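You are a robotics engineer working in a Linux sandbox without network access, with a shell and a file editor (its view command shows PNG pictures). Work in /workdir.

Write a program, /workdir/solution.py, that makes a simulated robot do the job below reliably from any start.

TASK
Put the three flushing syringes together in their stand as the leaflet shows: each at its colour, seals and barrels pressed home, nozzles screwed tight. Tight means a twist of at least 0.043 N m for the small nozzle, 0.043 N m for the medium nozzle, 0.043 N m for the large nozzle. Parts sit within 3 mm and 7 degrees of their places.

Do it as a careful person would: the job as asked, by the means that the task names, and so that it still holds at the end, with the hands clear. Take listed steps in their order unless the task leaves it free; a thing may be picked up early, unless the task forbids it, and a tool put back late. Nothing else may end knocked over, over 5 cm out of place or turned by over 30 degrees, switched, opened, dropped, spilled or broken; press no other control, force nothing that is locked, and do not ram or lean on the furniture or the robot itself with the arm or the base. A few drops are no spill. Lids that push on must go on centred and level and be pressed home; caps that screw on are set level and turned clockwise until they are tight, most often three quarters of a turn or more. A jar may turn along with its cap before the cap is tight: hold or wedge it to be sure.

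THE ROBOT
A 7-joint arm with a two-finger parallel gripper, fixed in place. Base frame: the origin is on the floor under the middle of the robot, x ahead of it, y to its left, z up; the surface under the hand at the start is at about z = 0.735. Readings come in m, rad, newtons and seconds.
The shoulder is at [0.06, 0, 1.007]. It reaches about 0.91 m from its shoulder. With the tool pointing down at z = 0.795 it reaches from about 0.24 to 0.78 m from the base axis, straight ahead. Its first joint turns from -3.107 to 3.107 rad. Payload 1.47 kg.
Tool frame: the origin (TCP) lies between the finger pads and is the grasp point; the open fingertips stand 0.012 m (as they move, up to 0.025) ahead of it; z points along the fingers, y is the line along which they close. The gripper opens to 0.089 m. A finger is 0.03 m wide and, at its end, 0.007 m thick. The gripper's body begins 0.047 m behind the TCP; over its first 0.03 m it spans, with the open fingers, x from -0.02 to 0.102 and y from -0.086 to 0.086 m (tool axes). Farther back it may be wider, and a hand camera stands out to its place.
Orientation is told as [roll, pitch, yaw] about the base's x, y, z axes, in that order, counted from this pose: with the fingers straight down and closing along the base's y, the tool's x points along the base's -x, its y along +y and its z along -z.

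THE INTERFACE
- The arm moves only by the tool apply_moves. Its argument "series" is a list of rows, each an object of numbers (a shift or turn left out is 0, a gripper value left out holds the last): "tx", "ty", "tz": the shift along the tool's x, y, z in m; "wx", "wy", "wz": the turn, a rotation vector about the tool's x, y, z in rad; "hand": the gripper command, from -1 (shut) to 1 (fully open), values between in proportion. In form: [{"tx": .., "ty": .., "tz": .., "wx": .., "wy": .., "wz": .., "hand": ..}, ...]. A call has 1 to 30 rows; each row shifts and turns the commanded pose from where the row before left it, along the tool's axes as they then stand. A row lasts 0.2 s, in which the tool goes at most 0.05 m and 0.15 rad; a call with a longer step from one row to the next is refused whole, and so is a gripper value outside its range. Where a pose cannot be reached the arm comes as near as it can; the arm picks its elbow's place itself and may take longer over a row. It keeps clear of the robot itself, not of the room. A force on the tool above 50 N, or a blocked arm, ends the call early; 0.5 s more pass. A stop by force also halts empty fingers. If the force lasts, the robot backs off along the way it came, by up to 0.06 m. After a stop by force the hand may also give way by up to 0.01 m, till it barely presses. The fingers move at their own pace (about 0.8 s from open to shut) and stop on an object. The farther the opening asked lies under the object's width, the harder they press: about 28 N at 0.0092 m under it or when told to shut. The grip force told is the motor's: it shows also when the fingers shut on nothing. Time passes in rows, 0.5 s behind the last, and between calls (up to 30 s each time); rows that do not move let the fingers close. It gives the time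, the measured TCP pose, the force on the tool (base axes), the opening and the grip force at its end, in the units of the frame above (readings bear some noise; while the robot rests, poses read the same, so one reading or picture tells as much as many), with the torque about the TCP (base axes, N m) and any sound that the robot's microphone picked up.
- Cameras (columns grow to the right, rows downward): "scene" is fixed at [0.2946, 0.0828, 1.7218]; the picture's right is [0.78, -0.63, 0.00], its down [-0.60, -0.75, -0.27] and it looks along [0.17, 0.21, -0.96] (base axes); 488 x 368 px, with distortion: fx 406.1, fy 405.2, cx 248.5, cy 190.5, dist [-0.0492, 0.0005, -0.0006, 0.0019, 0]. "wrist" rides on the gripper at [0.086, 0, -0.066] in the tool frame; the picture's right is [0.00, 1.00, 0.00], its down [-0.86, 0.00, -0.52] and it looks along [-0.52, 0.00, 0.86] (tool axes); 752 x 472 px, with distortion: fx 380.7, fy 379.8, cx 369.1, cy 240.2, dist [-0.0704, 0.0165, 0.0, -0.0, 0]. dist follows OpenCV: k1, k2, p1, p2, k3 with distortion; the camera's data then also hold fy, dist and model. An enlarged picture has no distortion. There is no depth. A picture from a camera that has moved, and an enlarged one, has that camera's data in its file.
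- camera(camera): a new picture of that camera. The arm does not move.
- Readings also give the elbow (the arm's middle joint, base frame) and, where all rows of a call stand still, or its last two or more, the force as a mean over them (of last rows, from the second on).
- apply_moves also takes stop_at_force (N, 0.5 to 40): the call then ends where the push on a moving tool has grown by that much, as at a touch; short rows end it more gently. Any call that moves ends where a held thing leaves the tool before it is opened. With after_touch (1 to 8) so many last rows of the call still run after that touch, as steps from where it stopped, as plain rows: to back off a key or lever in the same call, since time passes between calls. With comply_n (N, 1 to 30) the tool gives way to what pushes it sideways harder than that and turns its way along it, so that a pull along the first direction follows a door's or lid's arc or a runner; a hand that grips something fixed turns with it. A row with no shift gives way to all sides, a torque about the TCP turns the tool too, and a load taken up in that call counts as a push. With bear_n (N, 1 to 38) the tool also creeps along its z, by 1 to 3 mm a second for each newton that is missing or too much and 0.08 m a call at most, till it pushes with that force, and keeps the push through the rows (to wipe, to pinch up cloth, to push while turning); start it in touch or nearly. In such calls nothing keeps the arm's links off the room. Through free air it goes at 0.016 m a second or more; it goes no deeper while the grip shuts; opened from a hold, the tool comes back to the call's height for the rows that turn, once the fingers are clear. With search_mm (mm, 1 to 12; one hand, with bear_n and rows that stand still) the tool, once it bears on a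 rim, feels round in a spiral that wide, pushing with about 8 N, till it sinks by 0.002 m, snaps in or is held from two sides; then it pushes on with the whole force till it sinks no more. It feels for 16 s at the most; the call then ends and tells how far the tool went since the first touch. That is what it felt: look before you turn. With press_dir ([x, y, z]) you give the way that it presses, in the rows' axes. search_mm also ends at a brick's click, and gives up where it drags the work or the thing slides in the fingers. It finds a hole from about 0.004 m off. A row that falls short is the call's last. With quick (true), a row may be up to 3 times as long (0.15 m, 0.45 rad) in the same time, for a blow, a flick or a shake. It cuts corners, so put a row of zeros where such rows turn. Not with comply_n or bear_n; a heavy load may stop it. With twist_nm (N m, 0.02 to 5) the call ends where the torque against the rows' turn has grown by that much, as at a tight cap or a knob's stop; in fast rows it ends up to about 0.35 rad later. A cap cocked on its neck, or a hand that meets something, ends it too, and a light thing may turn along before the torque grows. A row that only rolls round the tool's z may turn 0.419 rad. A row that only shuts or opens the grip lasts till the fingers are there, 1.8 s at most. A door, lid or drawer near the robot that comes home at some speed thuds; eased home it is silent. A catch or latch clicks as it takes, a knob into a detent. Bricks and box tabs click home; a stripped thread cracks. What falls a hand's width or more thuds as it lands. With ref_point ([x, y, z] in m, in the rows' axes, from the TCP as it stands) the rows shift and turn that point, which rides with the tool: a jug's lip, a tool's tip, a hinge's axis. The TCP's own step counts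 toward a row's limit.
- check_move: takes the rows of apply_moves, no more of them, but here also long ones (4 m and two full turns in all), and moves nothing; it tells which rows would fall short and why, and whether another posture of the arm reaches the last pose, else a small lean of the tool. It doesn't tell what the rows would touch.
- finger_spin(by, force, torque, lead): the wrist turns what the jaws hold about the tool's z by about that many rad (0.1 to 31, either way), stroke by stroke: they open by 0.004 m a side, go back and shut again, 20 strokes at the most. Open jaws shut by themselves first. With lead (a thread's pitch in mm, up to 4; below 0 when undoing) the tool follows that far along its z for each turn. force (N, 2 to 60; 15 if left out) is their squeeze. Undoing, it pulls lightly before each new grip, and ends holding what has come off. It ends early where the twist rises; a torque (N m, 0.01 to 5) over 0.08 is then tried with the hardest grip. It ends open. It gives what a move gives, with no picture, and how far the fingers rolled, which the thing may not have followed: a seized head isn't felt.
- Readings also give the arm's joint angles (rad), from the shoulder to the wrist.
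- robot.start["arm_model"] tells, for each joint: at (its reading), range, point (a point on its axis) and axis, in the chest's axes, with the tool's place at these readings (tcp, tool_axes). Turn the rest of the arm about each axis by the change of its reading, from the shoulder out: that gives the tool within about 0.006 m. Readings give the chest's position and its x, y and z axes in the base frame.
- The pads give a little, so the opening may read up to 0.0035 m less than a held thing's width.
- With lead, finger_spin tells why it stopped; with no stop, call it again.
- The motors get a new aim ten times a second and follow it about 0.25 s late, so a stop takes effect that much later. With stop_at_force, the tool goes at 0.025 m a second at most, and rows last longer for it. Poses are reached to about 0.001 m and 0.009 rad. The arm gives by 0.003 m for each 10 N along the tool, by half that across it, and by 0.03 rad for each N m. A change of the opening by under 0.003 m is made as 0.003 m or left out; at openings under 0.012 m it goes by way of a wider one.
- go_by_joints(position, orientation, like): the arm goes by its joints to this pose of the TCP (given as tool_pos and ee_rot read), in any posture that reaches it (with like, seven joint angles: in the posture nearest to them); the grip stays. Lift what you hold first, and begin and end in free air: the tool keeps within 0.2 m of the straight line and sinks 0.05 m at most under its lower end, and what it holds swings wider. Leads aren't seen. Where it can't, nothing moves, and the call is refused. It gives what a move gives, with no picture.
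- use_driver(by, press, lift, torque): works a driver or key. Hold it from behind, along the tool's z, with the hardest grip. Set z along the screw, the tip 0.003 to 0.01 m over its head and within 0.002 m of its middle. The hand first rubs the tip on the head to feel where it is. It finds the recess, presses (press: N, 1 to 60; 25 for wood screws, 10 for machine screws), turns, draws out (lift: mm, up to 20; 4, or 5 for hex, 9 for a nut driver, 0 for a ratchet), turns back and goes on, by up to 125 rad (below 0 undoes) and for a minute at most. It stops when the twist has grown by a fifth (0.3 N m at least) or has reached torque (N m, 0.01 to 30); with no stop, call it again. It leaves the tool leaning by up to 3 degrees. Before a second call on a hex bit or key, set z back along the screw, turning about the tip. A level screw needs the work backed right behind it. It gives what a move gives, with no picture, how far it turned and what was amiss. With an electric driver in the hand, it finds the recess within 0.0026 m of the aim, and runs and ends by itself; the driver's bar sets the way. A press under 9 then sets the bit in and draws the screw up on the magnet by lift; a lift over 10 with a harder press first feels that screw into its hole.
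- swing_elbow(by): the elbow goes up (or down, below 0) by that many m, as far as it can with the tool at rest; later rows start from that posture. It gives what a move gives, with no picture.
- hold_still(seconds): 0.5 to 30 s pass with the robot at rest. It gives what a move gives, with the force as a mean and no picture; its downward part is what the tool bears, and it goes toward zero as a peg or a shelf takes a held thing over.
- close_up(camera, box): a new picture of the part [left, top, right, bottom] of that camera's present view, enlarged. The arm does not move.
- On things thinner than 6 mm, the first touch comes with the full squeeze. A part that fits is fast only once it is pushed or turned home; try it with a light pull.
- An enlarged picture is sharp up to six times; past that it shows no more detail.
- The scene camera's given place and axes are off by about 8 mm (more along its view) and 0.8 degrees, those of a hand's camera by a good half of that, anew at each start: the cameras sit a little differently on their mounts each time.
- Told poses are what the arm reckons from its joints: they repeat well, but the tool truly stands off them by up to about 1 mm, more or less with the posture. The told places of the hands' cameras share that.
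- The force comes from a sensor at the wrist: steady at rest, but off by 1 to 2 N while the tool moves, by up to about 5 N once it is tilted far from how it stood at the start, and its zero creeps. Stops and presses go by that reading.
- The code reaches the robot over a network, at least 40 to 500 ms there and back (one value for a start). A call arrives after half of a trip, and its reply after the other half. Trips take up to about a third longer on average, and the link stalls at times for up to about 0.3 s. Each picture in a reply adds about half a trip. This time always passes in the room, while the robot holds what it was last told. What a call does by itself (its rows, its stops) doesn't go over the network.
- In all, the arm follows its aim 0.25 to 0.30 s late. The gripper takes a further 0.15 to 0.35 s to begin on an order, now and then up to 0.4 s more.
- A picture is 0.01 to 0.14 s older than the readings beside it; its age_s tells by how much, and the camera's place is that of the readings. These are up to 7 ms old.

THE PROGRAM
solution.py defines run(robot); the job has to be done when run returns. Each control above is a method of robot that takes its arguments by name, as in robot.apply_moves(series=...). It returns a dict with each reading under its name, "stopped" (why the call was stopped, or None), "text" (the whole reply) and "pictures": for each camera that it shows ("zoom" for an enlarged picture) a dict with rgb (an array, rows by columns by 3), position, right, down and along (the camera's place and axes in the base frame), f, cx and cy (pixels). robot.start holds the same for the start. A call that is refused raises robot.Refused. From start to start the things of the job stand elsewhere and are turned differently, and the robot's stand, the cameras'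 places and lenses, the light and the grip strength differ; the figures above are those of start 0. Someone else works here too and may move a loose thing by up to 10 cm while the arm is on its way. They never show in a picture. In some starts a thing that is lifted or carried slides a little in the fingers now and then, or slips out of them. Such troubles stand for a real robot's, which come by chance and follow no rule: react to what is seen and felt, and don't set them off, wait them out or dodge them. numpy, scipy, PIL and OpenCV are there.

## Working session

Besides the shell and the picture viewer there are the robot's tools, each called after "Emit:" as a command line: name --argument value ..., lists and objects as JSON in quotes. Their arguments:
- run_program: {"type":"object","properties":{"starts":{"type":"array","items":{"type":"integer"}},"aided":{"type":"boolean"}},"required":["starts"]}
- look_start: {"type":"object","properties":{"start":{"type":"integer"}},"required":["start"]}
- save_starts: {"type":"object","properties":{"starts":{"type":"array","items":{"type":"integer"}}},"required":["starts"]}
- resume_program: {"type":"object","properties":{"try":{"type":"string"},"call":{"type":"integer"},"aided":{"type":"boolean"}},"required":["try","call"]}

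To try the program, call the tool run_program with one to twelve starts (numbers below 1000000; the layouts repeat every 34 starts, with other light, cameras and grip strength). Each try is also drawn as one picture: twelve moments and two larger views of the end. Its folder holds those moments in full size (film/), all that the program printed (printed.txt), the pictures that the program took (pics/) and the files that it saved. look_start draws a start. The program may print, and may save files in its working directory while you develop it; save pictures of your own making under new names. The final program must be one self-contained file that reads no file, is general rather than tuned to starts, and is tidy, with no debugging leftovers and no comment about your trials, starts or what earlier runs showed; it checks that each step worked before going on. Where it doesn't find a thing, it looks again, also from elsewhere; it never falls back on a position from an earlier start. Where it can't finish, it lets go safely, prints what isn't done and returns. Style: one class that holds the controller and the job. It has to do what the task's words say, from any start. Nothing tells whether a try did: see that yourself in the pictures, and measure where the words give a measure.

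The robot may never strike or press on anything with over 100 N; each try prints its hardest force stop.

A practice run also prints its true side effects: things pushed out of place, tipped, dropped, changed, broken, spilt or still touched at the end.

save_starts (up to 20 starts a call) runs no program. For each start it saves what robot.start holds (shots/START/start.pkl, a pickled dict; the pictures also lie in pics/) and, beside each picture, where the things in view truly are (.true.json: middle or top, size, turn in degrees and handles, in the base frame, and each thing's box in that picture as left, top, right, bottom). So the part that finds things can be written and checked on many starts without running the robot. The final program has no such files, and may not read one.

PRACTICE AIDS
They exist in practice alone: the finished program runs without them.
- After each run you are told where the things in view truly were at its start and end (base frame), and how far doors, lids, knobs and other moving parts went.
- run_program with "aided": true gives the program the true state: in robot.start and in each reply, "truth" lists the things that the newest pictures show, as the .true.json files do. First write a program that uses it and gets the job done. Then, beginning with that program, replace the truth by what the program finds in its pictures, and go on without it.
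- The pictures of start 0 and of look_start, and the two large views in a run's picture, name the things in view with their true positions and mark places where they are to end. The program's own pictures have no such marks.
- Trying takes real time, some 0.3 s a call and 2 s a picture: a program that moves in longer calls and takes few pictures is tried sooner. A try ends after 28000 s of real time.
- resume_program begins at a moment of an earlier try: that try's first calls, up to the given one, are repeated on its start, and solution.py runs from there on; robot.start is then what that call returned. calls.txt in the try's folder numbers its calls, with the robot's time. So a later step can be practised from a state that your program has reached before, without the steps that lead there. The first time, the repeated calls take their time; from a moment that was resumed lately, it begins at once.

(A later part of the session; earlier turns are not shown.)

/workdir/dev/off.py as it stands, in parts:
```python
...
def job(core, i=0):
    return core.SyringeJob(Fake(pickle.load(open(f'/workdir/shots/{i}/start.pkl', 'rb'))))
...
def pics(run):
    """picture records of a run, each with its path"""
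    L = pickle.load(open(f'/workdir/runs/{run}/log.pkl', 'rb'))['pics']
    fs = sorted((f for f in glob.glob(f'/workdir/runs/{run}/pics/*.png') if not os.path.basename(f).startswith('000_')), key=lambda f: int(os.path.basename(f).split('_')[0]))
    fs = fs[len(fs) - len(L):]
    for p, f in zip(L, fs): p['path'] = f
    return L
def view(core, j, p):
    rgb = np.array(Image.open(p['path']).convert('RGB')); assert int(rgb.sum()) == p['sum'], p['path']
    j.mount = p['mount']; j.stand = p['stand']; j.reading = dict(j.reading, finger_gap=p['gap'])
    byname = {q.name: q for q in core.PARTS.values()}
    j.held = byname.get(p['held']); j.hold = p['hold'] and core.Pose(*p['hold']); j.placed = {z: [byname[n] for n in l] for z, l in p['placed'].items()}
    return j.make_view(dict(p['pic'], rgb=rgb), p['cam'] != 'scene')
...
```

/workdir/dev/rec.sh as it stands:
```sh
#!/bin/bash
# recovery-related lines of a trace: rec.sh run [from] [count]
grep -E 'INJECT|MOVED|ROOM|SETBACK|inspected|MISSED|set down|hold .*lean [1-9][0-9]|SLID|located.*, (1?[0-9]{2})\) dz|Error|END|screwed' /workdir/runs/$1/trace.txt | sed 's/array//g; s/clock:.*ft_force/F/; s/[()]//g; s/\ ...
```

Emit:
run_program --starts '[5,45,46,47,48,49,50,51]' --aided true

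```text
start 5: the program ran to its end; ended at 1852 s after 1417 calls; force stops 0; side effects: none; picture: runs/029_start5/film.png
truly, at the start (base frame, m): syringe stand middle [0.545, 0.378, 0.745], turned -107.0 degrees; small plunger middle [0.332, 0.544, 0.789], turned -41.0 degrees; medium plunger middle [0.282, 0.488, 0.795], turned -41.0 degrees; large plunger middle [0.381, 0.6, 0.801], turned -41.0 degrees; small seal middle [0.441, 0.547, 0.745], turned -41.0 degrees; small barrel middle [0.694, 0.081, 0.788], turned -30.0 degrees; small nozzle middle [0.664, 0.185, 0.758], turned -30.0 degrees; medium seal middle [0.392, 0.491, 0.745], turned -41.0 degrees; medium barrel middle [0.769, 0.211, 0.793], turned -30.0 degrees; medium nozzle middle [0.627, 0.119, 0.758], turned -30.0 degrees; large seal middle [0.342, 0.435, 0.745], turned -41.0 degrees; large barrel middle [0.732, 0.146, 0.8], turned -30.0 degrees; large nozzle middle [0.701, 0.25, 0.758], turned -30.0 degrees; barrel tray middle [0.699, 0.165, 0.739], turned -30.0 degrees
truly, at the end (base frame, m): syringe stand middle [0.545, 0.378, 0.745], turned -107.0 degrees; small plunger middle [0.331, 0.545, 0.789], turned -41.0 degrees; medium plunger middle [0.489, 0.385, 0.76], turned 49.0 degrees; large plunger middle [0.381, 0.601, 0.801], turned -41.0 degrees; small seal middle [0.437, 0.547, 0.745], turned -43.0 degrees; small barrel middle [0.694, 0.081, 0.788], turned -30.0 degrees; small nozzle middle [0.664, 0.185, 0.758], turned -30.0 degrees; medium seal middle [0.453, 0.427, 0.747], turned -137.0 degrees; medium barrel middle [0.415, 0.354, 0.789], turned 168.0 degrees; medium nozzle middle [0.627, 0.119, 0.758], turned -30.0 degrees; large seal middle [0.296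, 0.488, 0.745], turned -34.0 degrees; large barrel middle [0.732, 0.146, 0.8], turned -30.0 degrees; large nozzle middle [0.701, 0.25, 0.758], turned -30.0 degrees; plunger tray middle [0.361, 0.518, 0.739], turned -41.0 degrees
Setback: the medium plunger slipped out of the fingers.
Setback: the hand did not get to the small seal.
Setback: the medium seal slipped out of the fingers.
Setback: the medium barrel slipped out of the fingers.
Setback: the medium barrel is not where it was put.
Setback: the arm fell short of a place.
Setback: the arm fell short of a place.
Setback: the arm fell short of a place.
Setback: the medium barrel does not go into its place.
Setback: the medium barrel does not go into its place.
Setback: the medium barrel does not go into its place.
Setback: the arm fell short of a place.

start 45: the program ran to its end; ended at 884 s after 604 calls; force stops 0; side effects: none; picture: runs/029_start45/film.png
truly, at the start (base frame, m): syringe stand middle [0.345, 0.34, 0.745], turned 108.0 degrees; small plunger middle [0.169, 0.614, 0.789], turned -28.0 degrees; medium plunger middle [0.133, 0.548, 0.795], turned -28.0 degrees; large plunger middle [0.204, 0.68, 0.801], turned -28.0 degrees; small seal middle [0.275, 0.642, 0.745], turned -28.0 degrees; small barrel middle [0.573, 0.141, 0.788], turned -41.0 degrees; small nozzle middle [0.563, 0.249, 0.758], turned -41.0 degrees; medium seal middle [0.239, 0.576, 0.745], turned -28.0 degrees; medium barrel middle [0.671, 0.254, 0.793], turned -41.0 degrees; medium nozzle middle [0.514, 0.192, 0.758], turned -41.0 degrees; large seal middle [0.204, 0.51, 0.745], turned -28.0 degrees; large barrel middle [0.622, 0.198, 0.8], turned -41.0 degrees; large nozzle middle [0.612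, 0.305, 0.758], turned -41.0 degrees; plunger tray middle [0.204, 0.595, 0.739], turned -28.0 degrees
truly, at the end (base frame, m): syringe stand middle [0.345, 0.34, 0.745], turned 108.0 degrees; small plunger middle [0.169, 0.614, 0.789], turned -28.0 degrees; medium plunger middle [0.133, 0.548, 0.795], turned -28.0 degrees; large plunger middle [0.311, 0.418, 0.805], turned 153.0 degrees; small barrel middle [0.573, 0.141, 0.788], turned -41.0 degrees; small nozzle middle [0.563, 0.249, 0.758], turned -41.0 degrees; medium barrel middle [0.671, 0.254, 0.793], turned -41.0 degrees; medium nozzle middle [0.514, 0.192, 0.758], turned -41.0 degrees; large seal middle [0.311, 0.418, 0.868], turned 97.0 degrees; large barrel middle [0.311, 0.418, 0.827], turned 11.0 degrees; large nozzle middle [0.311, 0.418, 0.898], turned -49.0 degrees; plunger tray middle [0.204, 0.595, 0.739], turned -28.0 degrees
Setback: the large plunger slipped out of the fingers.
Setback: the large seal slipped out of the fingers.
Setback: the large barrel slipped out of the fingers.
Setback: the large nozzle slipped out of the fingers.

start 46: the program ran to its end; ended at 676 s after 472 calls; force stops 0; side effects: none; picture: runs/029_start46/film.png
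truly, at the start (base frame, m): syringe stand middle [0.502, 0.292, 0.745], turned 164.0 degrees; small plunger middle [0.282, 0.562, 0.789], turned -22.0 degrees; medium plunger middle [0.254, 0.493, 0.795], turned -22.0 degrees; large plunger middle [0.311, 0.631, 0.801], turned -22.0 degrees; small seal middle [0.385, 0.601, 0.745], turned -22.0 degrees; small barrel middle [0.696, 0.064, 0.788], turned -45.0 degrees; small nozzle middle [0.694, 0.172, 0.758], turned -45.0 degrees; medium seal middle [0.356, 0.532, 0.745], turned -22.0 degrees; medium barrel middle [0.802, 0.17, 0.793], turned -45.0 degrees; medium nozzle middle [0.641, 0.119, 0.758], turned -45.0 degrees; large seal middle [0.328, 0.462, 0.745], turned -22.0 degrees; large barrel middle [0.749, 0.117, 0.8], turned -45.0 degrees; large nozzle middle [0.746, 0.225, 0.758], turned -45.0 degrees
truly, at the end (base frame, m): syringe stand middle [0.502, 0.292, 0.745], turned 164.0 degrees; small plunger middle [0.281, 0.562, 0.789], turned -23.0 degrees; medium plunger middle [0.252, 0.493, 0.795], turned -23.0 degrees; small seal middle [0.384, 0.601, 0.745], turned -23.0 degrees; small barrel middle [0.696, 0.064, 0.788], turned -45.0 degrees; small nozzle middle [0.706, 0.174, 0.758], turned -40.0 degrees; medium seal middle [0.355, 0.531, 0.745], turned -23.0 degrees; medium barrel middle [0.809, 0.172, 0.793], turned -52.0 degrees; medium nozzle middle [0.641, 0.119, 0.758], turned -45.0 degrees; large seal middle [0.417, 0.307, 0.868], turned -82.0 degrees; large barrel middle [0.417, 0.307, 0.827], turned -50.0 degrees; large nozzle middle [0.417, 0.307, 0.898], turned -101.0 degrees; plunger tray middle [0.318, 0.547, 0.739], turned -23.0 degrees
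Setback: the large plunger slipped out of the fingers.
Setback: the large seal slipped out of the fingers.
Setback: the large barrel slipped out of the fingers.
Setback: the large nozzle slipped out of the fingers.

start 47: the program ran to its end; ended at 1145 s after 774 calls; force stops 0; side effects: none; picture: runs/029_start47/film.png
truly, at the start (base frame, m): syringe stand middle [0.413, 0.287, 0.745], turned 34.0 degrees; small plunger middle [0.241, 0.463, 0.789], turned -44.0 degrees; medium plunger middle [0.189, 0.409, 0.795], turned -44.0 degrees; large plunger middle [0.293, 0.517, 0.801], turned -44.0 degrees; small seal middle [0.35, 0.461, 0.745], turned -44.0 degrees; small barrel middle [0.544, 0.091, 0.788], turned -55.0 degrees; small nozzle middle [0.56, 0.198, 0.758], turned -55.0 degrees; medium seal middle [0.298, 0.408, 0.745], turned -44.0 degrees; medium barrel middle [0.667, 0.177, 0.793], turned -55.0 degrees; medium nozzle middle [0.499, 0.155, 0.758], turned -55.0 degrees; large seal middle [0.246, 0.354, 0.745], turned -44.0 degrees; large barrel middle [0.605, 0.134, 0.8], turned -55.0 degrees; large nozzle middle [0.622, 0.241, 0.758], turned -55.0 degrees; plunger tray middle [0.27, 0.435, 0.739], turned -44.0 degrees; hand wheel middle [0.017, 0.706, 0.748], turned -45.0 degrees; ram spindle middle [0.109, 0.788, 0.768], turned -45.0 degrees
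truly, at the end (base frame, m): syringe stand middle [0.413, 0.287, 0.745], turned 34.0 degrees; small plunger middle [0.337, 0.246, 0.793], turned 110.0 degrees; medium plunger middle [0.189, 0.409, 0.795], turned -44.0 degrees; large plunger middle [0.293, 0.517, 0.801], turned -44.0 degrees; small seal middle [0.337, 0.246, 0.844], turned 75.0 degrees; small barrel middle [0.337, 0.246, 0.815], turned 86.0 degrees; small nozzle middle [0.337, 0.247, 0.874], turned 18.0 degrees; medium seal middle [0.298, 0.408, 0.745], turned -44.0 degrees; medium barrel middle [0.667, 0.177, 0.793], turned -55.0 degrees; medium nozzle middle [0.531, 0.15, 0.758], turned -65.0 degrees; large seal middle [0.557, 0.201, 0.745], turned -170.0 degrees; large barrel middle [0.427, 0.405, 0.796], turned -21.0 degrees; large nozzle middle [0.622, 0.241, 0.758], turned -55.0 degrees; plunger tray middle [0.27, 0.435, 0.739], turned -44.0 degrees; barrel tray middle [0.584, 0.165, 0.739], turned -55.0 degrees
Setback: the small plunger slipped out of the fingers.
Setback: the small seal slipped out of the fingers.
Setback: the hand did not get to the small seal.
Setback: the small barrel slipped out of the fingers.
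Setback: the small nozzle slipped out of the fingers.
Setback: the hand did not get to the small nozzle.

start 48: the program ran to its end; ended at 685 s after 474 calls; force stops 0; side effects: none; picture: runs/029_start48/film.png
truly, at the start (base frame, m): syringe stand middle [0.455, 0.344, 0.745], turned 111.0 degrees; small plunger middle [0.185, 0.495, 0.789], turned -50.0 degrees; medium plunger middle [0.127, 0.446, 0.795], turned -50.0 degrees; large plunger middle [0.242, 0.543, 0.801], turned -50.0 degrees; small seal middle [0.293, 0.482, 0.745], turned -50.0 degrees; small barrel middle [0.609, 0.05, 0.788], turned -69.0 degrees; small nozzle middle [0.651, 0.149, 0.758], turned -69.0 degrees; medium barrel middle [0.749, 0.104, 0.793], turned -69.0 degrees; medium nozzle middle [0.581, 0.122, 0.758], turned -69.0 degrees; large seal middle [0.179, 0.385, 0.745], turned -50.0 degrees; large barrel middle [0.679, 0.077, 0.8], turned -69.0 degrees; large nozzle middle [0.721, 0.176, 0.758], turned -69.0 degrees; plunger tray middle [0.21, 0.464, 0.739], turned -50.0 degrees
truly, at the end (base frame, m): syringe stand middle [0.455, 0.344, 0.745], turned 111.0 degrees; small plunger middle [0.184, 0.495, 0.789], turned -50.0 degrees; medium plunger middle [0.446, 0.341, 0.799], turned 151.0 degrees; large plunger middle [0.242, 0.543, 0.801], turned -50.0 degrees; small seal middle [0.293, 0.482, 0.745], turned -50.0 degrees; small barrel middle [0.609, 0.05, 0.788], turned -69.0 degrees; small nozzle middle [0.651, 0.149, 0.758], turned -69.0 degrees; medium seal middle [0.446, 0.341, 0.855], turned -28.0 degrees; medium barrel middle [0.446, 0.341, 0.82], turned 6.0 degrees; medium nozzle middle [0.446, 0.341, 0.885], turned -49.0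 degrees; large seal middle [0.179, 0.385, 0.745], turned -50.0 degrees; large barrel middle [0.679, 0.077, 0.8], turned -69.0 degrees; large nozzle middle [0.721, 0.176, 0.758], turned -69.0 degrees; plunger tray middle [0.21, 0.464, 0.739], turned -50.0 degrees
Setback: the medium plunger slipped out of the fingers.
Setback: the medium seal slipped out of the fingers.
Setback: the arm fell short of a place.
Setback: the arm fell short of a place.
Setback: the medium barrel slipped out of the fingers.
Setback: the medium nozzle slipped out of the fingers.

start 49: the program ran to its end; ended at 1304 s after 704 calls; force stops 0; side effects: none; picture: runs/029_start49/film.png
truly, at the start (base frame, m): syringe stand middle [0.443, 0.289, 0.745], turned -120.0 degrees; small plunger middle [0.262, 0.496, 0.789], turned -42.0 degrees; medium plunger middle [0.212, 0.441, 0.795], turned -42.0 degrees; large plunger middle [0.312, 0.552, 0.801], turned -42.0 degrees; small seal middle [0.372, 0.498, 0.745], turned -42.0 degrees; small barrel middle [0.661, -0.04, 0.788], turned -28.0 degrees; small nozzle middle [0.628, 0.062, 0.758], turned -28.0 degrees; medium seal middle [0.322, 0.443, 0.745], turned -42.0 degrees; medium barrel middle [0.732, 0.092, 0.793], turned -28.0 degrees; medium nozzle middle [0.593, -0.004, 0.758], turned -28.0 degrees; large seal middle [0.271, 0.387, 0.745], turned -42.0 degrees; large barrel middle [0.697, 0.026, 0.8], turned -28.0 degrees; large nozzle middle [0.663, 0.129, 0.758], turned -28.0 degrees; plunger tray middle [0.292, 0.47, 0.739], turned -42.0 degrees; hand wheel middle [0.052, 0.67, 0.748], turned -45.0 degrees; ram spindle middle [0.145, 0.753, 0.768], turned -45.0 degrees
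truly, at the end (base frame, m): syringe stand middle [0.443, 0.289, 0.745], turned -120.0 degrees; small plunger middle [0.262, 0.496, 0.789], turned -42.0 degrees; large plunger middle [0.312, 0.552, 0.801], turned -42.0 degrees; small seal middle [0.373, 0.499, 0.745], turned -43.0 degrees; small barrel middle [0.661, -0.04, 0.788], turned -28.0 degrees; small nozzle middle [0.628, 0.062, 0.758], turned -28.0 degrees; medium seal middle [0.449, 0.285, 0.855], turned -106.0 degrees; medium barrel middle [0.449, 0.285, 0.82], turned -170.0 degrees; medium nozzle middle [0.449, 0.285, 0.885], turned -69.0 degrees; large seal middle [0.563, 0.186, 0.741], turned -21.0 degrees; large barrel middle [0.697, 0.026, 0.8], turned -28.0 degrees; large nozzle middle [0.638, 0.112, 0.758], turned -16.0 degrees; plunger tray middle [0.292, 0.47, 0.739], turned -42.0 degrees
Setback: the medium plunger slipped out of the fingers.
Setback: the medium seal slipped out of the fingers.
Setback: the fingers did not close on the medium barrel.
Setback: the fingers did not close on the medium barrel.
Setback: the medium barrel slipped out of the fingers.
Setback: the medium nozzle slipped out of the fingers.
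Setback: the hand did not get to the medium nozzle.
Setback: the hand did not get to the medium nozzle.

start 50: the program ran to its end; ended at 949 s after 525 calls; force stops 0; side effects: syr barrel on the floor; picture: runs/029_start50/film.png
truly, at the start (base frame, m): syringe stand middle [0.477, 0.333, 0.745], turned -172.0 degrees; small plunger middle [0.25, 0.506, 0.789], turned -36.0 degrees; medium plunger middle [0.206, 0.445, 0.795], turned -36.0 degrees; large plunger middle [0.294, 0.567, 0.801], turned -36.0 degrees; small seal middle [0.359, 0.52, 0.745], turned -36.0 degrees; small barrel middle [0.673, 0.086, 0.788], turned -52.0 degrees; small nozzle middle [0.685, 0.194, 0.758], turned -52.0 degrees; medium seal middle [0.315, 0.459, 0.745], turned -36.0 degrees; medium barrel middle [0.792, 0.178, 0.793], turned -52.0 degrees; medium nozzle middle [0.625, 0.148, 0.758], turned -52.0 degrees; large seal middle [0.271, 0.399, 0.745], turned -36.0 degrees; large barrel middle [0.732, 0.132, 0.8], turned -52.0 degrees; large nozzle middle [0.744, 0.24, 0.758], turned -52.0 degrees
truly, at the end (base frame, m): syringe stand middle [0.477, 0.333, 0.745], turned -172.0 degrees; small plunger middle [0.25, 0.506, 0.789], turned -36.0 degrees; medium plunger middle [0.479, 0.326, 0.799], turned -137.0 degrees; large plunger middle [0.294, 0.567, 0.801], turned -36.0 degrees; small seal middle [0.357, 0.534, 0.745], turned -30.0 degrees; small barrel middle [0.673, 0.086, 0.788], turned -52.0 degrees; small nozzle middle [0.685, 0.194, 0.758], turned -52.0 degrees; medium seal middle [0.479, 0.326, 0.855], turned -100.0 degrees; medium barrel middle [0.226, -0.233, 0.017], turned 180.0 degrees; medium nozzle middle [0.669, 0.157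, 0.758], turned -2.0 degrees; large seal middle [0.27, 0.399, 0.745], turned -36.0 degrees; large barrel middle [0.732, 0.132, 0.8], turned -52.0 degrees; large nozzle middle [0.744, 0.24, 0.758], turned -52.0 degrees
Setback: the medium plunger slipped out of the fingers.
Setback: the medium seal slipped out of the fingers.
Setback: the medium barrel slipped out of the fingers.
Setback: the medium barrel is nowhere to be seen.
Setback: the medium barrel is nowhere to be seen.
Setback: the arm fell short of a place.
Setback: the medium barrel is nowhere to be seen.
Setback: the medium barrel is nowhere to be seen.
Setback: the medium barrel is nowhere to be seen.
Setback: the medium barrel is nowhere to be seen.

start 51: the program ran to its end; ended at 335 s after 207 calls; force stops 0; side effects: none; picture: runs/029_start51/film.png
truly, at the start (base frame, m): syringe stand middle [0.44, 0.357, 0.745], turned 65.0 degrees; small plunger middle [0.202, 0.607, 0.789], turned -52.0 degrees; medium plunger middle [0.143, 0.561, 0.795], turned -52.0 degrees; large plunger middle [0.261, 0.654, 0.801], turned -52.0 degrees; small seal middle [0.31, 0.591, 0.745], turned -52.0 degrees; small barrel middle [0.577, 0.017, 0.788], turned -41.0 degrees; small nozzle middle [0.568, 0.125, 0.758], turned -41.0 degrees; medium seal middle [0.251, 0.544, 0.745], turned -52.0 degrees; medium barrel middle [0.676, 0.13, 0.793], turned -41.0 degrees; medium nozzle middle [0.518, 0.068, 0.758], turned -41.0 degrees; large seal middle [0.193, 0.498, 0.745], turned -52.0 degrees; large barrel middle [0.626, 0.073, 0.8], turned -41.0 degrees; large nozzle middle [0.617, 0.181, 0.758], turned -41.0 degrees; barrel tray middle [0.598, 0.098, 0.739], turned -41.0 degrees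; suture pack middle [0.796, -0.222, 0.755], turned -41.0 degrees
truly, at the end (base frame, m): syringe stand middle [0.44, 0.357, 0.745], turned 65.0 degrees; small plunger middle [0.202, 0.607, 0.789], turned -52.0 degrees; medium plunger middle [0.143, 0.561, 0.795], turned -52.0 degrees; large plunger middle [0.468, 0.438, 0.805], turned -60.0 degrees; small seal middle [0.31, 0.591, 0.745], turned -52.0 degrees; small barrel middle [0.577, 0.017, 0.788], turned -41.0 degrees; small nozzle middle [0.568, 0.125, 0.758], turned -41.0 degrees; medium seal middle [0.251, 0.544, 0.745], turned -52.0 degrees; medium barrel middle [0.676, 0.13, 0.793], turned -41.0 degrees; medium nozzle middle [0.518, 0.068, 0.758], turned -41.0 degrees; large seal middle [0.22, 0.493, 0.745], turned -29.0 degrees; large barrel middle [0.626, 0.073, 0.8], turned -41.0 degrees; large nozzle middle [0.617, 0.181, 0.758], turned -41.0 degrees; plunger tray middle [0.227, 0.576, 0.739], turned -52.0 degrees; leaflet middle [0.562, 0.641, 0.868], turned -52.0 degrees; barrel tray middle [0.598, 0.098, 0.739], turned -41.0 degrees
Setback: the large plunger slipped out of the fingers.
Setback: the large seal slipped out of the fingers.
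Setback: the arm fell short of a place.
Setback: the arm fell short of a place.
Setback: the arm fell short of a place.
Setback: the arm fell short of a place.
Setback: the arm fell short of a place.
Setback: the arm fell short of a place.
Setback: the arm fell short of a place.
Setback: the arm fell short of a place.
Setback: the arm fell short of a place.
Setback: the arm fell short of a place.
```

```bash
cd /workdir; for r in 51 48 5 50; do echo "--- $r"; grep -B3 -E 'SETBACK.*fell short|SETBACK while' runs/029_start$r/trace.txt | sed 's/array//g; s/ft_force.*//; s/  */ /g' | cut -c1-190 | head -14; done; tail -n 25 runs/029_start51/calls.txt | tr '\n' ';' | cut -c1-700
```

```text
--- 51
--- 48
--- 5
 #659 t948 {'stop_at_force': 4.5} 22 [556.2 375.8 861.6] [0.003, -0.004, 0.162] F [-0.1, 0.2, -0.3] Tz 0.02 gap 0.0281 
 in hand gap 0.0281 truth-belief (([-0.19, -1.81, 0.39]), 0, '')
 target (([552.58, 377.56, 743. ]), ([0., 0., 0.])) (([489., 385., 760.]), 103, 49.0, '')
SETBACK the arm fell short of a place 666 clock: 952.7 tool_pos: [0.554, 0.3761, 0.9661] ee_rot: [0.005, -0.005, 0.162] 
--
 target (([552.64, 377.49, 743. ]), ([0., 0., 0.])) (([489., 385., 760.]), 103, 49.0, '')
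 #812 t1120 {'stop_at_force': 7} 9 [555.4 376.4 948.1] [0.0, -0.005, 0.155] F [0.3, 0.1, -0.2] Tz 0.01 gap 0.0277 
 #813 t1125 {'stop_at_force': 4.5} 22 [556.3 375.6 861.6] [0.0, -0.003, 0.155] F [0.2, 0.0, -0.3] Tz 0.01 gap 0.0277 
SETBACK the arm fell short of a place 816 clock: 1127.5 tool_pos: [0.5565, 0.378, 0.9827] ee_rot: [0.0, -0.005, 0.155] 
--
 target (([552.54, 377.3 , 743. ]), ([0., 0., 0.])) (([489., 385., 760.]), 103, 49.0, '')
 #956 t1288 {'stop_at_force': 7} 9 [552.7 374.8 945.6] [-0.003, -0.009, 0.156] F [0.1, 0.0, -0.4] Tz 0.02 gap 0.0277 
 #957 t1293 {'stop_at_force': 4.5} 22 [552.9 375.1 859.6] [-0.003, -0.009, 0.156] F [0.5, 0.2, -0.4] Tz 0.02 gap 0.0277 
SETBACK the arm fell short of a place 960 clock: 1295.6 tool_pos: [0.5587, 0.3764, 0.98] ee_rot: [-0.003, -0.009, 0.156] 
--- 50
 large seal [(0.97, (([269.18, 399.16, 745.25]), 0)), (0.68, (([500.95, 349. , 766.85]), 111)), (0.68, (([707.21, 364.41, 750.93]), 85)), (0.67, (([509.98, 319.52, 769.35]), 70)), (0.62, (([
 large nozzle [(0.98, (([743.17, 240.48, 757.8 ]), 0)), (0.9, (([ 42.59, 756.72, 757.8 ]), 0)), (0.77, (([289.84, 576.85, 744.77]), 112)), (0.7, (([286.79, 558. , 742.54]), 120)), (0.66, (([
== #346 t552 locate medium barrel (fallen) [ 1.61 0.03 -0.34 1.91 0.01 1.2 -2.64]
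SETBACK the arm fell short of a place 369 clock: 610.4 tool_pos: [0.6019, -0.0186, 1.0313] ee_rot: [0.004, 0.0, -0.543] 
183 305.0 s apply_moves;184 305.9 s apply_moves;185 306.1 s camera;186 311.4 s apply_moves;187 312.5 s apply_moves;188 313.4 s apply_moves;189 314.3 s apply_moves;190 314.5 s camera;191 319.5 s apply_moves;192 320.6 s apply_moves;193 321.5 s apply_moves;194 322.4 s apply_moves;195 323.3 s apply_moves;196 324.4 s apply_moves;197 325.3 s apply_moves;198 326.2 s apply_moves;199 327.1 s apply_moves;200 328.2 s apply_moves;201 329.1 s apply_moves;202 330.1 s apply_moves;203 330.9 s apply_moves;204 332.0 s apply_moves;205 333.0 s apply_moves;206 333.9 s apply_moves;207 334.8 s apply_moves;
```

View /workdir/runs/029_start51/film.png

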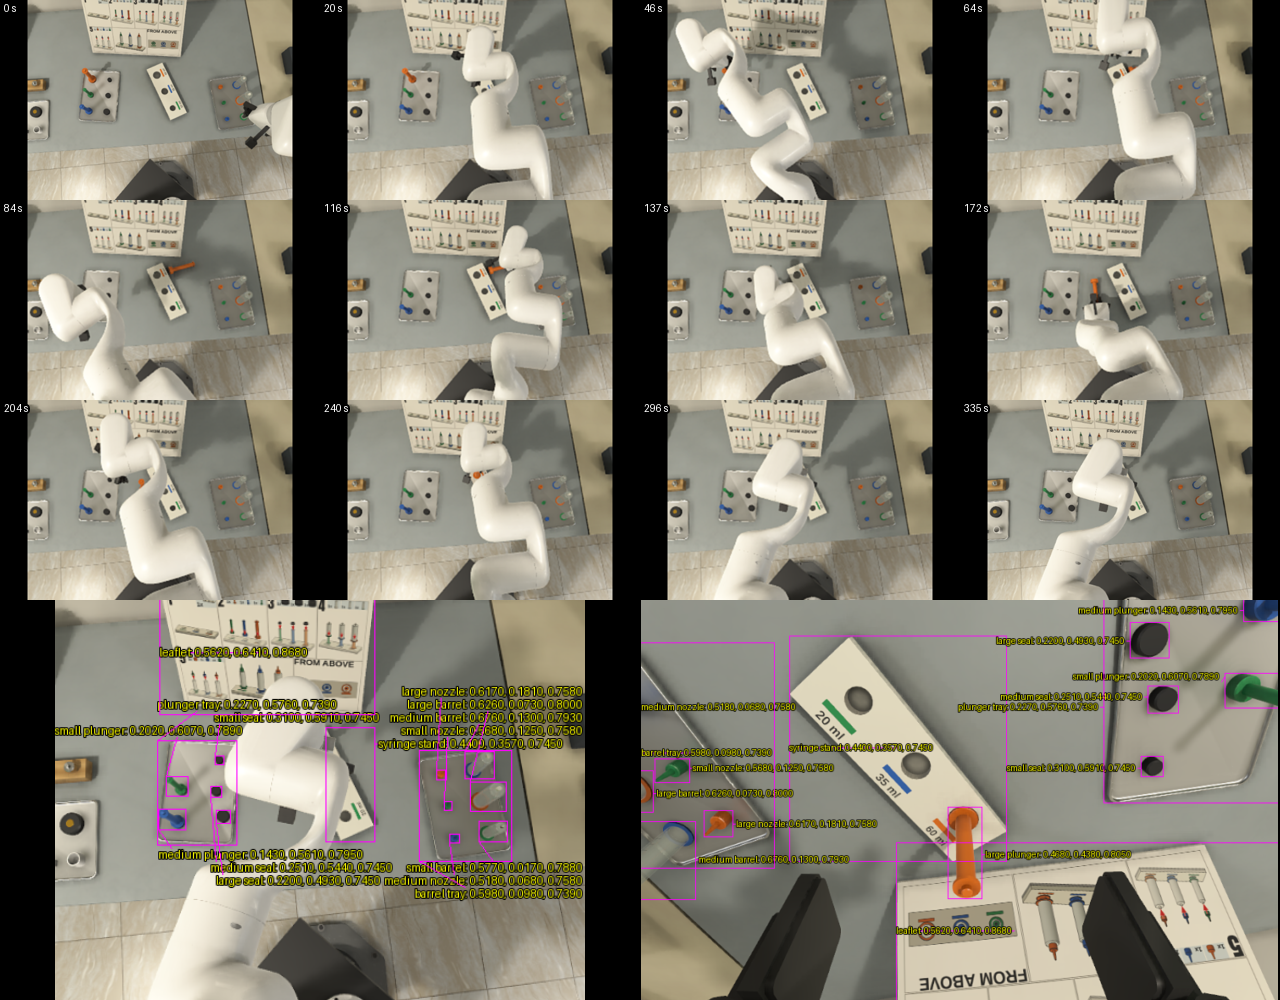

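```bash
cd /workdir; tail -n 22 runs/029_start51/trace.txt | sed 's/array//g; s/ft_force.*//; s/  */ /g' | cut -c1-200; echo; grep -E '^==' runs/029_start48/trace.txt | sed -n '8,22p' | cut -c1-100
```

```text
 #154 t258 {'stop_at_force': 4} 4 [192.4 498.2 766.2] [0.002, -0.002, 1.888] F [0.4, 0.0, -0.4] Tz 0.01 gap 0.0481 
 hold [ 0.08 -0. 27.81] [-0. -0. -1.] gap 0.0261 rel yaw -5.70 lean 0 
== #158 t261 seat large seal [ 1.46 0.43 -0.16 2.06 0.11 0.66 2.49]
INJECTED drop thud None
SETBACK the large seal slipped out of the fingers 161 clock: 265.6 tool_pos: [0.2328, 0.4896, 0.9174] ee_rot: [0.0, 0.0, 2.583] 
== #161 t266 free hand [ 1.35 0.21 -0.12 1.93 0.03 1. 1.77]
== #165 t269 survey [ 1.34 0.2 -0.12 1.92 0.03 1.02 1.77]
== #166 t278 free hand [ 2.29 0.57 -1.68 1.92 0.59 1.34 3.06]
== #170 t281 survey [ 2.29 0.57 -1.69 1.91 0.59 1.35 3.06]
== #171 t286 free hand [ 2.29 0.57 -1.69 1.91 0.59 1.35 3.07]
== #175 t289 survey [ 2.29 0.57 -1.69 1.91 0.59 1.35 3.07]
== #176 t294 free hand [ 2.29 0.57 -1.69 1.91 0.59 1.35 3.07]
== #180 t297 survey [ 2.29 0.57 -1.69 1.91 0.59 1.35 3.07]
== #181 t303 free hand [ 2.29 0.57 -1.69 1.91 0.59 1.35 3.07]
== #185 t306 survey [ 2.29 0.57 -1.69 1.91 0.59 1.35 3.07]
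== #186 t311 free hand [ 2.29 0.57 -1.69 1.91 0.59 1.35 3.07]
== #190 t314 survey [ 2.29 0.57 -1.69 1.91 0.59 1.35 3.07]
== #191 t320 free hand [ 2.29 0.57 -1.69 1.91 0.59 1.35 3.07]
== #195 t323 free hand [ 2.29 0.57 -1.69 1.91 0.59 1.35 3.07]
== #199 t327 free hand [ 2.29 0.57 -1.69 1.91 0.59 1.35 3.07]
== #203 t331 free hand [ 2.29 0.57 -1.69 1.91 0.59 1.35 3.07]
END t 334.8 cpu 78.11839352300001

== #59 t92 turn medium plunger [ 0.87  0.17  0.28  1.75 -0.05  1.23 -0.86]
== #77 t130 locate medium plunger (fallen) [ 0.48  0.56 -0.1   1.77  0.07  0.81 -0.28]
== #86 t144 turn medium plunger [ 0.43  0.42  0.01  1.39 -0.    1.33 -0.9 ]
== #104 t179 locate medium plunger (fallen) [-0.29  0.31  0.76  2.23 -1.48  0.51 -1.35]
== #128 t207 seat medium plunger [-0.35  0.63  0.89  1.77 -0.57  1.01 -2.28]
== #149 t228 locate medium seal [ 0.83 -0.34 -0.1   2.14 -0.03  1.34 -2.61]
== #165 t248 seat medium seal [ 0.84  0.33  0.34  2.25 -0.19  0.59  2.7 ]
== #168 t254 free hand [ 0.71  0.07  0.38  2.14 -0.03  0.94  1.51]
== #172 t257 survey [ 0.71  0.06  0.38  2.13 -0.02  0.96  1.5 ]
== #173 t266 free hand [ 2.23  0.61 -1.69  1.9   0.61  1.36  3.06]
== #177 t268 survey [ 2.23  0.61 -1.7   1.9   0.61  1.37  3.06]
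== #180 t280 free hand [ 1.59  0.75 -1.65  1.77  0.74  1.48  3.01]
== #184 t283 survey [ 1.58  0.74 -1.65  1.76  0.74  1.49  3.02]
== #192 t313 locate medium seal (fallen) [ 0.84 -0.34 -0.11  2.14 -0.04  1.33 -2.61]
== #216 t343 seat medium seal [ 0.86  0.32  0.25  2.24 -0.15  0.6  -2.52]
```

```bash
cd /workdir; dev/rec.sh 029_start5 1 42 150; grep -n -A14 'press medium barrel' runs/029_start5/trace.txt | head -30 | sed 's/array//g; s/  */ /g; s/stopped in row/row/' | cut -c1-170
```

```text
INJECTED drop thud None
SETBACK the medium plunger slipped out of the fingers 41 F: [0.1, 0.1, -0.4] mean force: [0.05, 0.05, -0.24] ft_torq None injected
 inspected [467.88, 521.79, 745.48], 98 -> [461.65, 514.33, 750.73], 90 [462, 513, 750.], 90, -174.0, ''
 located [461.65, 514.33, 750.73], 90 dz 11.6 [462, 513, 750.], 90, -174.0, ''
 inspected [440.56, 548.9 , 745.25], 0 -> [440.56, 548.72, 745.87], 0 [441, 547, 745.], 0, -41.0, ''
SETBACK the hand did not get to the small seal 80 F: [0.0, 0.0, 0.0] ft_torque: [0.0, 0.0, -0.01] finger_g None None
 inspected [465.88, 519.73, 745.54], 99 -> [460.9 , 513.2 , 750.51], 89 [461, 512, 750.], 89, -169.0, ''
 located [460.9 , 513.2 , 750.51], 89 dz 10.9 [461, 512, 750.], 89, -169.0, ''
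 inspected [341.31, 436.06, 745.25], 0 -> [341.68, 436.45, 745.96], 0 [342, 435, 745.], 0, -41.0, ''
 set down tilt 0 at [296.22 488.16 766.52] rel yaw -0.50 cpu 0.8
 was set down [296, 488, 745.], 0, -34.0, ''
 MAKE ROOM True 23.3
 inspected [461.78, 513.14, 748.92], 91 -> [460.83, 513.2 , 750.77], 89 [461, 512, 750.], 90, -169.0, ''
 located [460.83, 513.2 , 750.77], 89 dz 11.5 [461, 512, 750.], 90, -169.0, ''
 set down tilt 0 at [418.66 375.95 771.35] rel yaw -3.30 cpu 1.0
 was set down [424, 378, 748.], 93, -55.0, ''
 inspected [425.96, 380.78, 750.25], 90 -> [424.6 , 379.77, 748.03], 93 [424, 378, 748.], 93, -55.0, ''
 located [424.6 , 379.77, 748.03], 93 dz 11.7 [424, 378, 748.], 93, -55.0, ''
 hold [41.3 0. 83.31] [-0.61 -0. -0.79] gap 0.0144 rel yaw -3.31 lean 55 [ 0.85 0.28 0.01 2.48 -2.82 0.58 3. ]
 set down tilt 38 at [406.22 374.36 829.89] rel yaw -0.52 cpu 0.6
 was set down [423, 378, 791.], 0, 141.0, ''
 inspected [424.18, 380.08, 794.45], 0 -> [422.83, 379.66, 790.89], 0 [423, 378, 791.], 0, 141.0, ''
INJECTED drop thud None
SETBACK the medium seal slipped out of the fingers 247 F: [0.0, -0.1, 0.0] mean force: [-0.01, -0.1, -0.08] f None injected
 inspected [420.85, 474.93, 745.25], 0 -> [418.03, 474.24, 747.76], 0 [418, 473, 748.], 11, -5.0, ''
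INJECTED drop thud None
SETBACK the medium barrel slipped out of the fingers 327 F: [0.2, 0.1, -0.3] mean force: [0.17, 0.13, -0.19] ft None injected
 inspected [624.26, 372.33, 769.47], 74 -> [626.78, 378.68, 762.49], 81 [627, 377, 762.], 81, -134.0, ''
 located [626.78, 378.68, 762.49], 81 dz 15.1 [627, 377, 762.], 81, -134.0, ''
 set down tilt 0 at [441.37 409.53 781.92] rel yaw -2.90 cpu 1.3
 was set down [439, 401, 752.], 93, -22.0, ''
 inspected [436.46, 401.39, 762.2 ], 81 -> [439.51, 401.86, 751.72], 93 [439, 401, 752.], 93, -22.0, ''
 located [439.51, 401.86, 751.72], 93 dz 15.6 [439, 401, 752.], 93, -22.0, ''
 hold [40.25 0. 81.29] [-0.62 -0. -0.79] gap 0.0284 rel yaw -2.91 lean 55 [ 1.15 0.36 -0.39 2.4 2.64 0.62 -2.76]
 set down tilt 38 at [339.75 443.31 827.62] rel yaw -0.52 cpu 0.8
 was set down [356, 451, 793.], 0, 48.0, ''
 inspected [355.74, 452.87, 792.95], 0 -> [355.78, 452.37, 794.11], 0 [356, 451, 793.], 0, 48.0, ''
SETBACK the medium barrel is not where it was put 457 F: [0.0, 0.0, 0.0] ft_torque: [-0.01, -0.01, 0.01] fin None None
 inspected [552.51, 377.45, 839.01], 0 -> None [354, 401, 757.], 91, 21.0, ''
 inspected [355.64, 401.68, 756.7 ], 89 -> [354.23, 402.16, 755.61], 93 [354, 401, 757.], 91, 21.0, ''
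 located [354.23, 402.16, 755.61], 93 dz 19.5 [354, 401, 757.], 91, 21.0, ''
 set down tilt 0 at [415.17 336.45 771.56] rel yaw -5.67 cpu 1.0
151:== #451 t674 press medium barrel [ 0.64 0.59 0.02 1.48 -0.02 1.07 -2.63]
152- #457 t680 {'stop_at_force': 3.5} 7 [552.8 375.6 911.4] [-0.003, 0.002, 0.157] F [0.0, 0.0, 0.0] Tz 0.01 gap 0.0 
153-SETBACK the medium barrel is not where it was put 457 clock: 680.3 tool_pos: [0.5528, 0.3756, 0.9114] ee_rot: [-0.003, 0.002, 0.157] ft_force: [0.0, 0.0, 0.0] ft_torq
154-== #457 t680 free hand [ 0.63 0.56 0.04 1.43 -0.02 1.16 -2.63]
155-== #462 t684 survey [ 0.62 0.54 0.04 1.37 -0.02 1.24 -2.63]
156- small seal [(0.96, (([438.59, 549.18, 745.25]), 0)), (0.75, (([550.94, 432.26, 763.59]), 78)), (0.73, (([615.79, 448.25, 747.62]), 80))] (([437., 547., 745.]), 0, -4
157- small barrel [(0.89, (([695.6 , 81.73, 787.45]), 0)), (0.87, (([617.29, 170.31, 758.02]), 85))] (([694., 81., 788.]), 0, -30.0, '')
158- medium barrel [(1.0, (([552.51, 377.45, 839.01]), 0)), (0.87, (([355.64, 401.68, 756.7 ]), 89))] (([354., 401., 757.]), 91, 21.0, '')
159- large seal [(0.98, (([296.83, 490.03, 745.25]), 0)), (0.65, (([476.1 , 364.12, 752.47]), 84)), (0.63, (([612.48, 439.85, 752.34]), 90)), (0.62, (([601.38, 403.34, 75
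160- large nozzle [(0.96, (([701.82, 251.33, 757.8 ]), 0)), (0.63, (([379.76, 605.5 , 749.89]), 78))] (([701., 250., 758.]), 0, -30.0, '')
161-== #468 t699 locate medium barrel (fallen) [ 0.85 0.02 0.41 1.92 -0.01 1.21 -2.63]
162- inspected (([552.51, 377.45, 839.01]), 0) -> None (([354., 401., 757.]), 91, 21.0, '')
163- inspected (([355.64, 401.68, 756.7 ]), 89) -> (([354.23, 402.16, 755.61]), 93) (([354., 401., 757.]), 91, 21.0, '')
164- located (([354.23, 402.16, 755.61]), 93) dz 19.5 (([354., 401., 757.]), 91, 21.0, '')
165-== #484 t725 turn medium barrel [ 1.18 0.28 -0.23 1.59 0.07 1.28 0.58]
```

```bash
cd /workdir; sed -n '135,151p' runs/029_start5/trace.txt | sed 's/array//g; s/  */ /g; s/stopped in row/row/' | cut -c1-170; python3 - <<'E'
import sys; sys.path.insert(0,'/workdir/dev')
from off import *
import core
j=job(core); ims=[]
for p in pics('029_start5'):
    if 425<p['n']<458 or 655<p['n']<667:
        v=view(core,j,p); print(p['n'], p['cam'], np.round(v.tool*1000,1), [(t['name'][7:], np.round(np.array(t['centre'])*1000).tolist(), t['tilt']) for t in p['truth'] if t['name'] in ('medium plunger','medium barrel') ] if p['n']<600 else '')
E
```

```text
 #384 t607 {'stop_at_force': 3.5} 16 [339.6 442.1 828.6] [0.002, -0.663, 0.489] F [0.2, 0.5, -0.1] Tz -0.02 gap 0.0284 row 10: the force on the tool changed by as much as
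 was set down (([356., 451., 793.]), 0, 48.0, '')
== #392 t615 locate medium barrel (fallen) [ 0.81 -0.34 -0.12 2.14 -0.04 1.33 -2.61]
 inspected (([355.74, 452.87, 792.95]), 0) -> (([355.78, 452.37, 794.11]), 0) (([356., 451., 793.]), 0, 48.0, '')
 located (([355.82, 452.49, 793.33]), 0) dz 0.4 (([356., 451., 793.]), 0, 48.0, '')
 #411 t640 {'stop_at_force': 4} 10 [355.6 451.9 834. ] [0.0, -0.005, 0.492] F [0.1, 0.1, -0.1] Tz 0.01 gap 0.0482 
 hold [ 0.44 0. 93.69] [-0.01 -0. -1. ] gap 0.0284 rel yaw -0.50 lean 0 
== #416 t644 seat medium barrel [ 0.88 0.37 0.12 1.93 -0.06 0.85 -2.6 ]
 in hand gap 0.0284 truth-belief (([ 0.61, -1.84, 0.52]), 0, '')
 target (([552.81, 377.66, 743. ]), ([0., 0., 0.])) (([543., 384., 800.]), 15, 130.0, '')
 #437 t660 {'stop_at_force': 7} 9 [553.3 376.2 956.2] [0.005, -0.01, 0.157] F [0.1, 0.2, 0.5] Tz 0.01 gap 0.0284 row 7: the force on the tool changed by as much as was as
 in hand gap 0.0284 truth-belief (([ 0.34, -0.87, 0.5 ]), 0, '')
 target (([552.51, 377.45, 743. ]), ([0., 0., 0.])) (([543., 385., 800.]), 16, 130.0, '')
 #447 t667 {'stop_at_force': 7} 9 [552.7 376.5 941.4] [-0.005, -0.005, 0.156] F [0.1, 0.2, -0.6] Tz 0.0 gap 0.0284 
 #448 t672 {'stop_at_force': 4.5} 22 [552.9 376.8 877.6] [-0.002, -0.009, 0.157] F [0.0, -0.2, -1.1] Tz 0.0 gap 0.0284 row 19: the force on the tool changed by as much as
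 seated 17.355067009631153 (([553., 377., 839.]), 0, 29.0, '')
== #451 t674 press medium barrel [ 0.64 0.59 0.02 1.48 -0.02 1.07 -2.63]
426 wrist [552.5 378.5 959.2] [('plunger', [543.0, 384.0, 800.0], 15), ('barrel', [552.0, 377.0, 919.0], 0)]
429 wrist [552.5 378.4 959. ] [('plunger', [543.0, 384.0, 800.0], 15), ('barrel', [552.0, 377.0, 919.0], 0)]
432 wrist [552.2 377.1 958.9] [('plunger', [543.0, 384.0, 800.0], 15), ('barrel', [552.0, 375.0, 919.0], 0)]
435 wrist [552.4 378.4 958.7] [('plunger', [543.0, 384.0, 800.0], 15), ('barrel', [552.0, 377.0, 919.0], 0)]
438 wrist [553.  377.8 956.1] [('plunger', [543.0, 385.0, 800.0], 16), ('barrel', [553.0, 377.0, 916.0], 0)]
442 wrist [552.9 377.9 975. ] [('plunger', [543.0, 385.0, 800.0], 16), ('barrel', [553.0, 377.0, 935.0], 0)]
443 zoom [552.9 377.9 975. ] [('plunger', [543.0, 385.0, 800.0], 16), ('barrel', [553.0, 377.0, 935.0], 0)]
446 wrist [551.8 377.4 957.8] [('plunger', [543.0, 385.0, 800.0], 16), ('barrel', [552.0, 376.0, 918.0], 0)]
449 wrist [553.2 378.3 878.5] [('plunger', [491.0, 389.0, 760.0], 103), ('barrel', [553.0, 377.0, 839.0], 0)]
456 wrist [552.5 376.8 923.5] [('plunger', [489.0, 385.0, 760.0], 103), ('barrel', [354.0, 401.0, 757.0], 91)]
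657 wrist [554.7 377.2 964.3] 
660 wrist [555.6 377.2 861.8] 
664 wrist [555.9 378.5 982.5] 
665 zoom [555.9 378.5 982.5] 
```

```bash
cd /workdir; grep -B5 -E 'SETBACK the (fingers|hand)' runs/029_start49/trace.txt runs/029_start47/trace.txt -h | sed 's/array//g; s/clock:.*//; s/[()]//g; s/  */ /g; s/stopped in row.*/STOP/' | grep -v '^ *\(small\|medium\|large\)' | cut -c1-150
```

```text
== #235 t431 locate medium barrel [ 0.71 0.1 -0.08 2.08 0.01 0.96 -2.65]
 inspected [539.24, -13.95, 758.3 ], 88 -> [554.81, -40.58, 755.57], 77 [732., 92., 793.], 0, -28.0, ''
 located [554.81, -40.58, 755.57], 77 dz 4.6 [732., 92., 793.], 0, -28.0, ''
== #243 t442 turn medium barrel [ 0.47 0.28 -0.51 1.64 0.14 1.27 -0.99]
 #246 t455 {'stop_at_force': 4} 23 [521.3 -59.2 778.9] [0.0, 0.963, -2.59] F [0.0, 0.3, -0.7] Tz -0.02 gap 0.0416 
SETBACK the fingers did not close on the medium barrel 249 
--
== #260 t484 locate medium barrel fallen [ 0.78 0.01 0.47 1.94 0. 1.2 -2.63]
 inspected [554.81, -40.58, 755.57], 77 -> [557.94, -41.21, 742.01], 89 [732., 92., 793.], 0, -28.0, ''
 located [557.94, -41.21, 742.01], 89 dz 2.1 [732., 92., 793.], 0, -28.0, ''
== #268 t501 turn medium barrel [ 0.25 0.27 -0.27 1.61 0.08 1.26 -0.95]
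 #271 t514 {'stop_at_force': 4} 26 [526.2 -62. 762.2] [0.0, 0.96, -2.552] F [-0.3, 0.1, -0.7] Tz -0.02 gap 0.0412 
SETBACK the fingers did not close on the medium barrel 274 
--
 inspected [525.42, 300.16, 744. ], 88 -> [525.46, 300.3 , 743.79], 86 [524., 302., 744.], 90, -25.0, ''
 located [525.46, 300.3 , 743.79], 86 dz 3.7 [524., 302., 744.], 90, -25.0, ''
== #527 t984 turn medium nozzle [ 0.4 0.31 0.25 1.57 -0.08 1.28 -0.84]
 MAKE ROOM False 24.9
 #530 t998 {'stop_at_force': 4} 28 [521.2 293.4 772. ] [-0.004, -0.351, -1.995] F [-0.3, 0.0, 0.0] Tz 0.02 gap 0.0304 STOP
SETBACK the hand did not get to the medium nozzle 532 
--
 inspected [530.12, 299.59, 740.54], 94 -> [525.41, 300.2 , 743.75], 88 [524., 302., 744.], 90, -25.0, ''
 located [525.41, 300.2 , 743.75], 88 dz 4.3 [524., 302., 744.], 90, -25.0, ''
== #551 t1038 turn medium nozzle [ 0.4 0.33 0.25 1.54 -0.08 1.29 -0.85]
 MAKE ROOM False 25.1
 #554 t1052 {'stop_at_force': 4} 28 [520.4 293.3 771.8] [-0.002, -0.354, -2.007] F [-0.3, 0.1, 0.2] Tz 0.02 gap 0.0308 STOP
SETBACK the hand did not get to the medium nozzle 556 
--
 was set down [286., 455., 745.], 0, -140.0, ''
== #220 t355 locate small seal fallen [0.53 0.28 0.56 2.4 0.84 0.17 1.69]
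 inspected [286.07, 455.01, 745.25], 0 -> [286.17, 454.26, 745.53], 0 [286., 455., 745.], 0, -140.0, ''
 located [285.95, 454.41, 745.4 ], 0 dz 0.2 [286., 455., 745.], 0, -140.0, ''
 #241 t392 {'stop_at_force': 4} 4 [286.1 454.6 773.3] [0.0, -0.054, 1.691] F [0.3, -0.5, 1.5] Tz -0.01 gap 0.0393 STOP
SETBACK the hand did not get to the small seal 243 
--
 inspected [283.74, 227.66, 741.59], 101 -> [280.96, 235.9 , 753.12], 53 [281., 237., 753.], 54, 46.0, ''
 located [280.96, 235.9 , 753.12], 53 dz 2.9 [281., 237., 753.], 54, 46.0, ''
== #586 t857 turn small nozzle [ 0.2 -0.59 0.56 2.39 0.32 1.28 -1.18]
 MAKE ROOM False 22.8
 #589 t870 {'stop_at_force': 4} 26 [272. 232.3 771.6] [0.0, 0.003, 0.409] F [0.9, 0.3, 0.4] Tz -0.01 gap 0.0296 STOP
SETBACK the hand did not get to the small nozzle 591 
```

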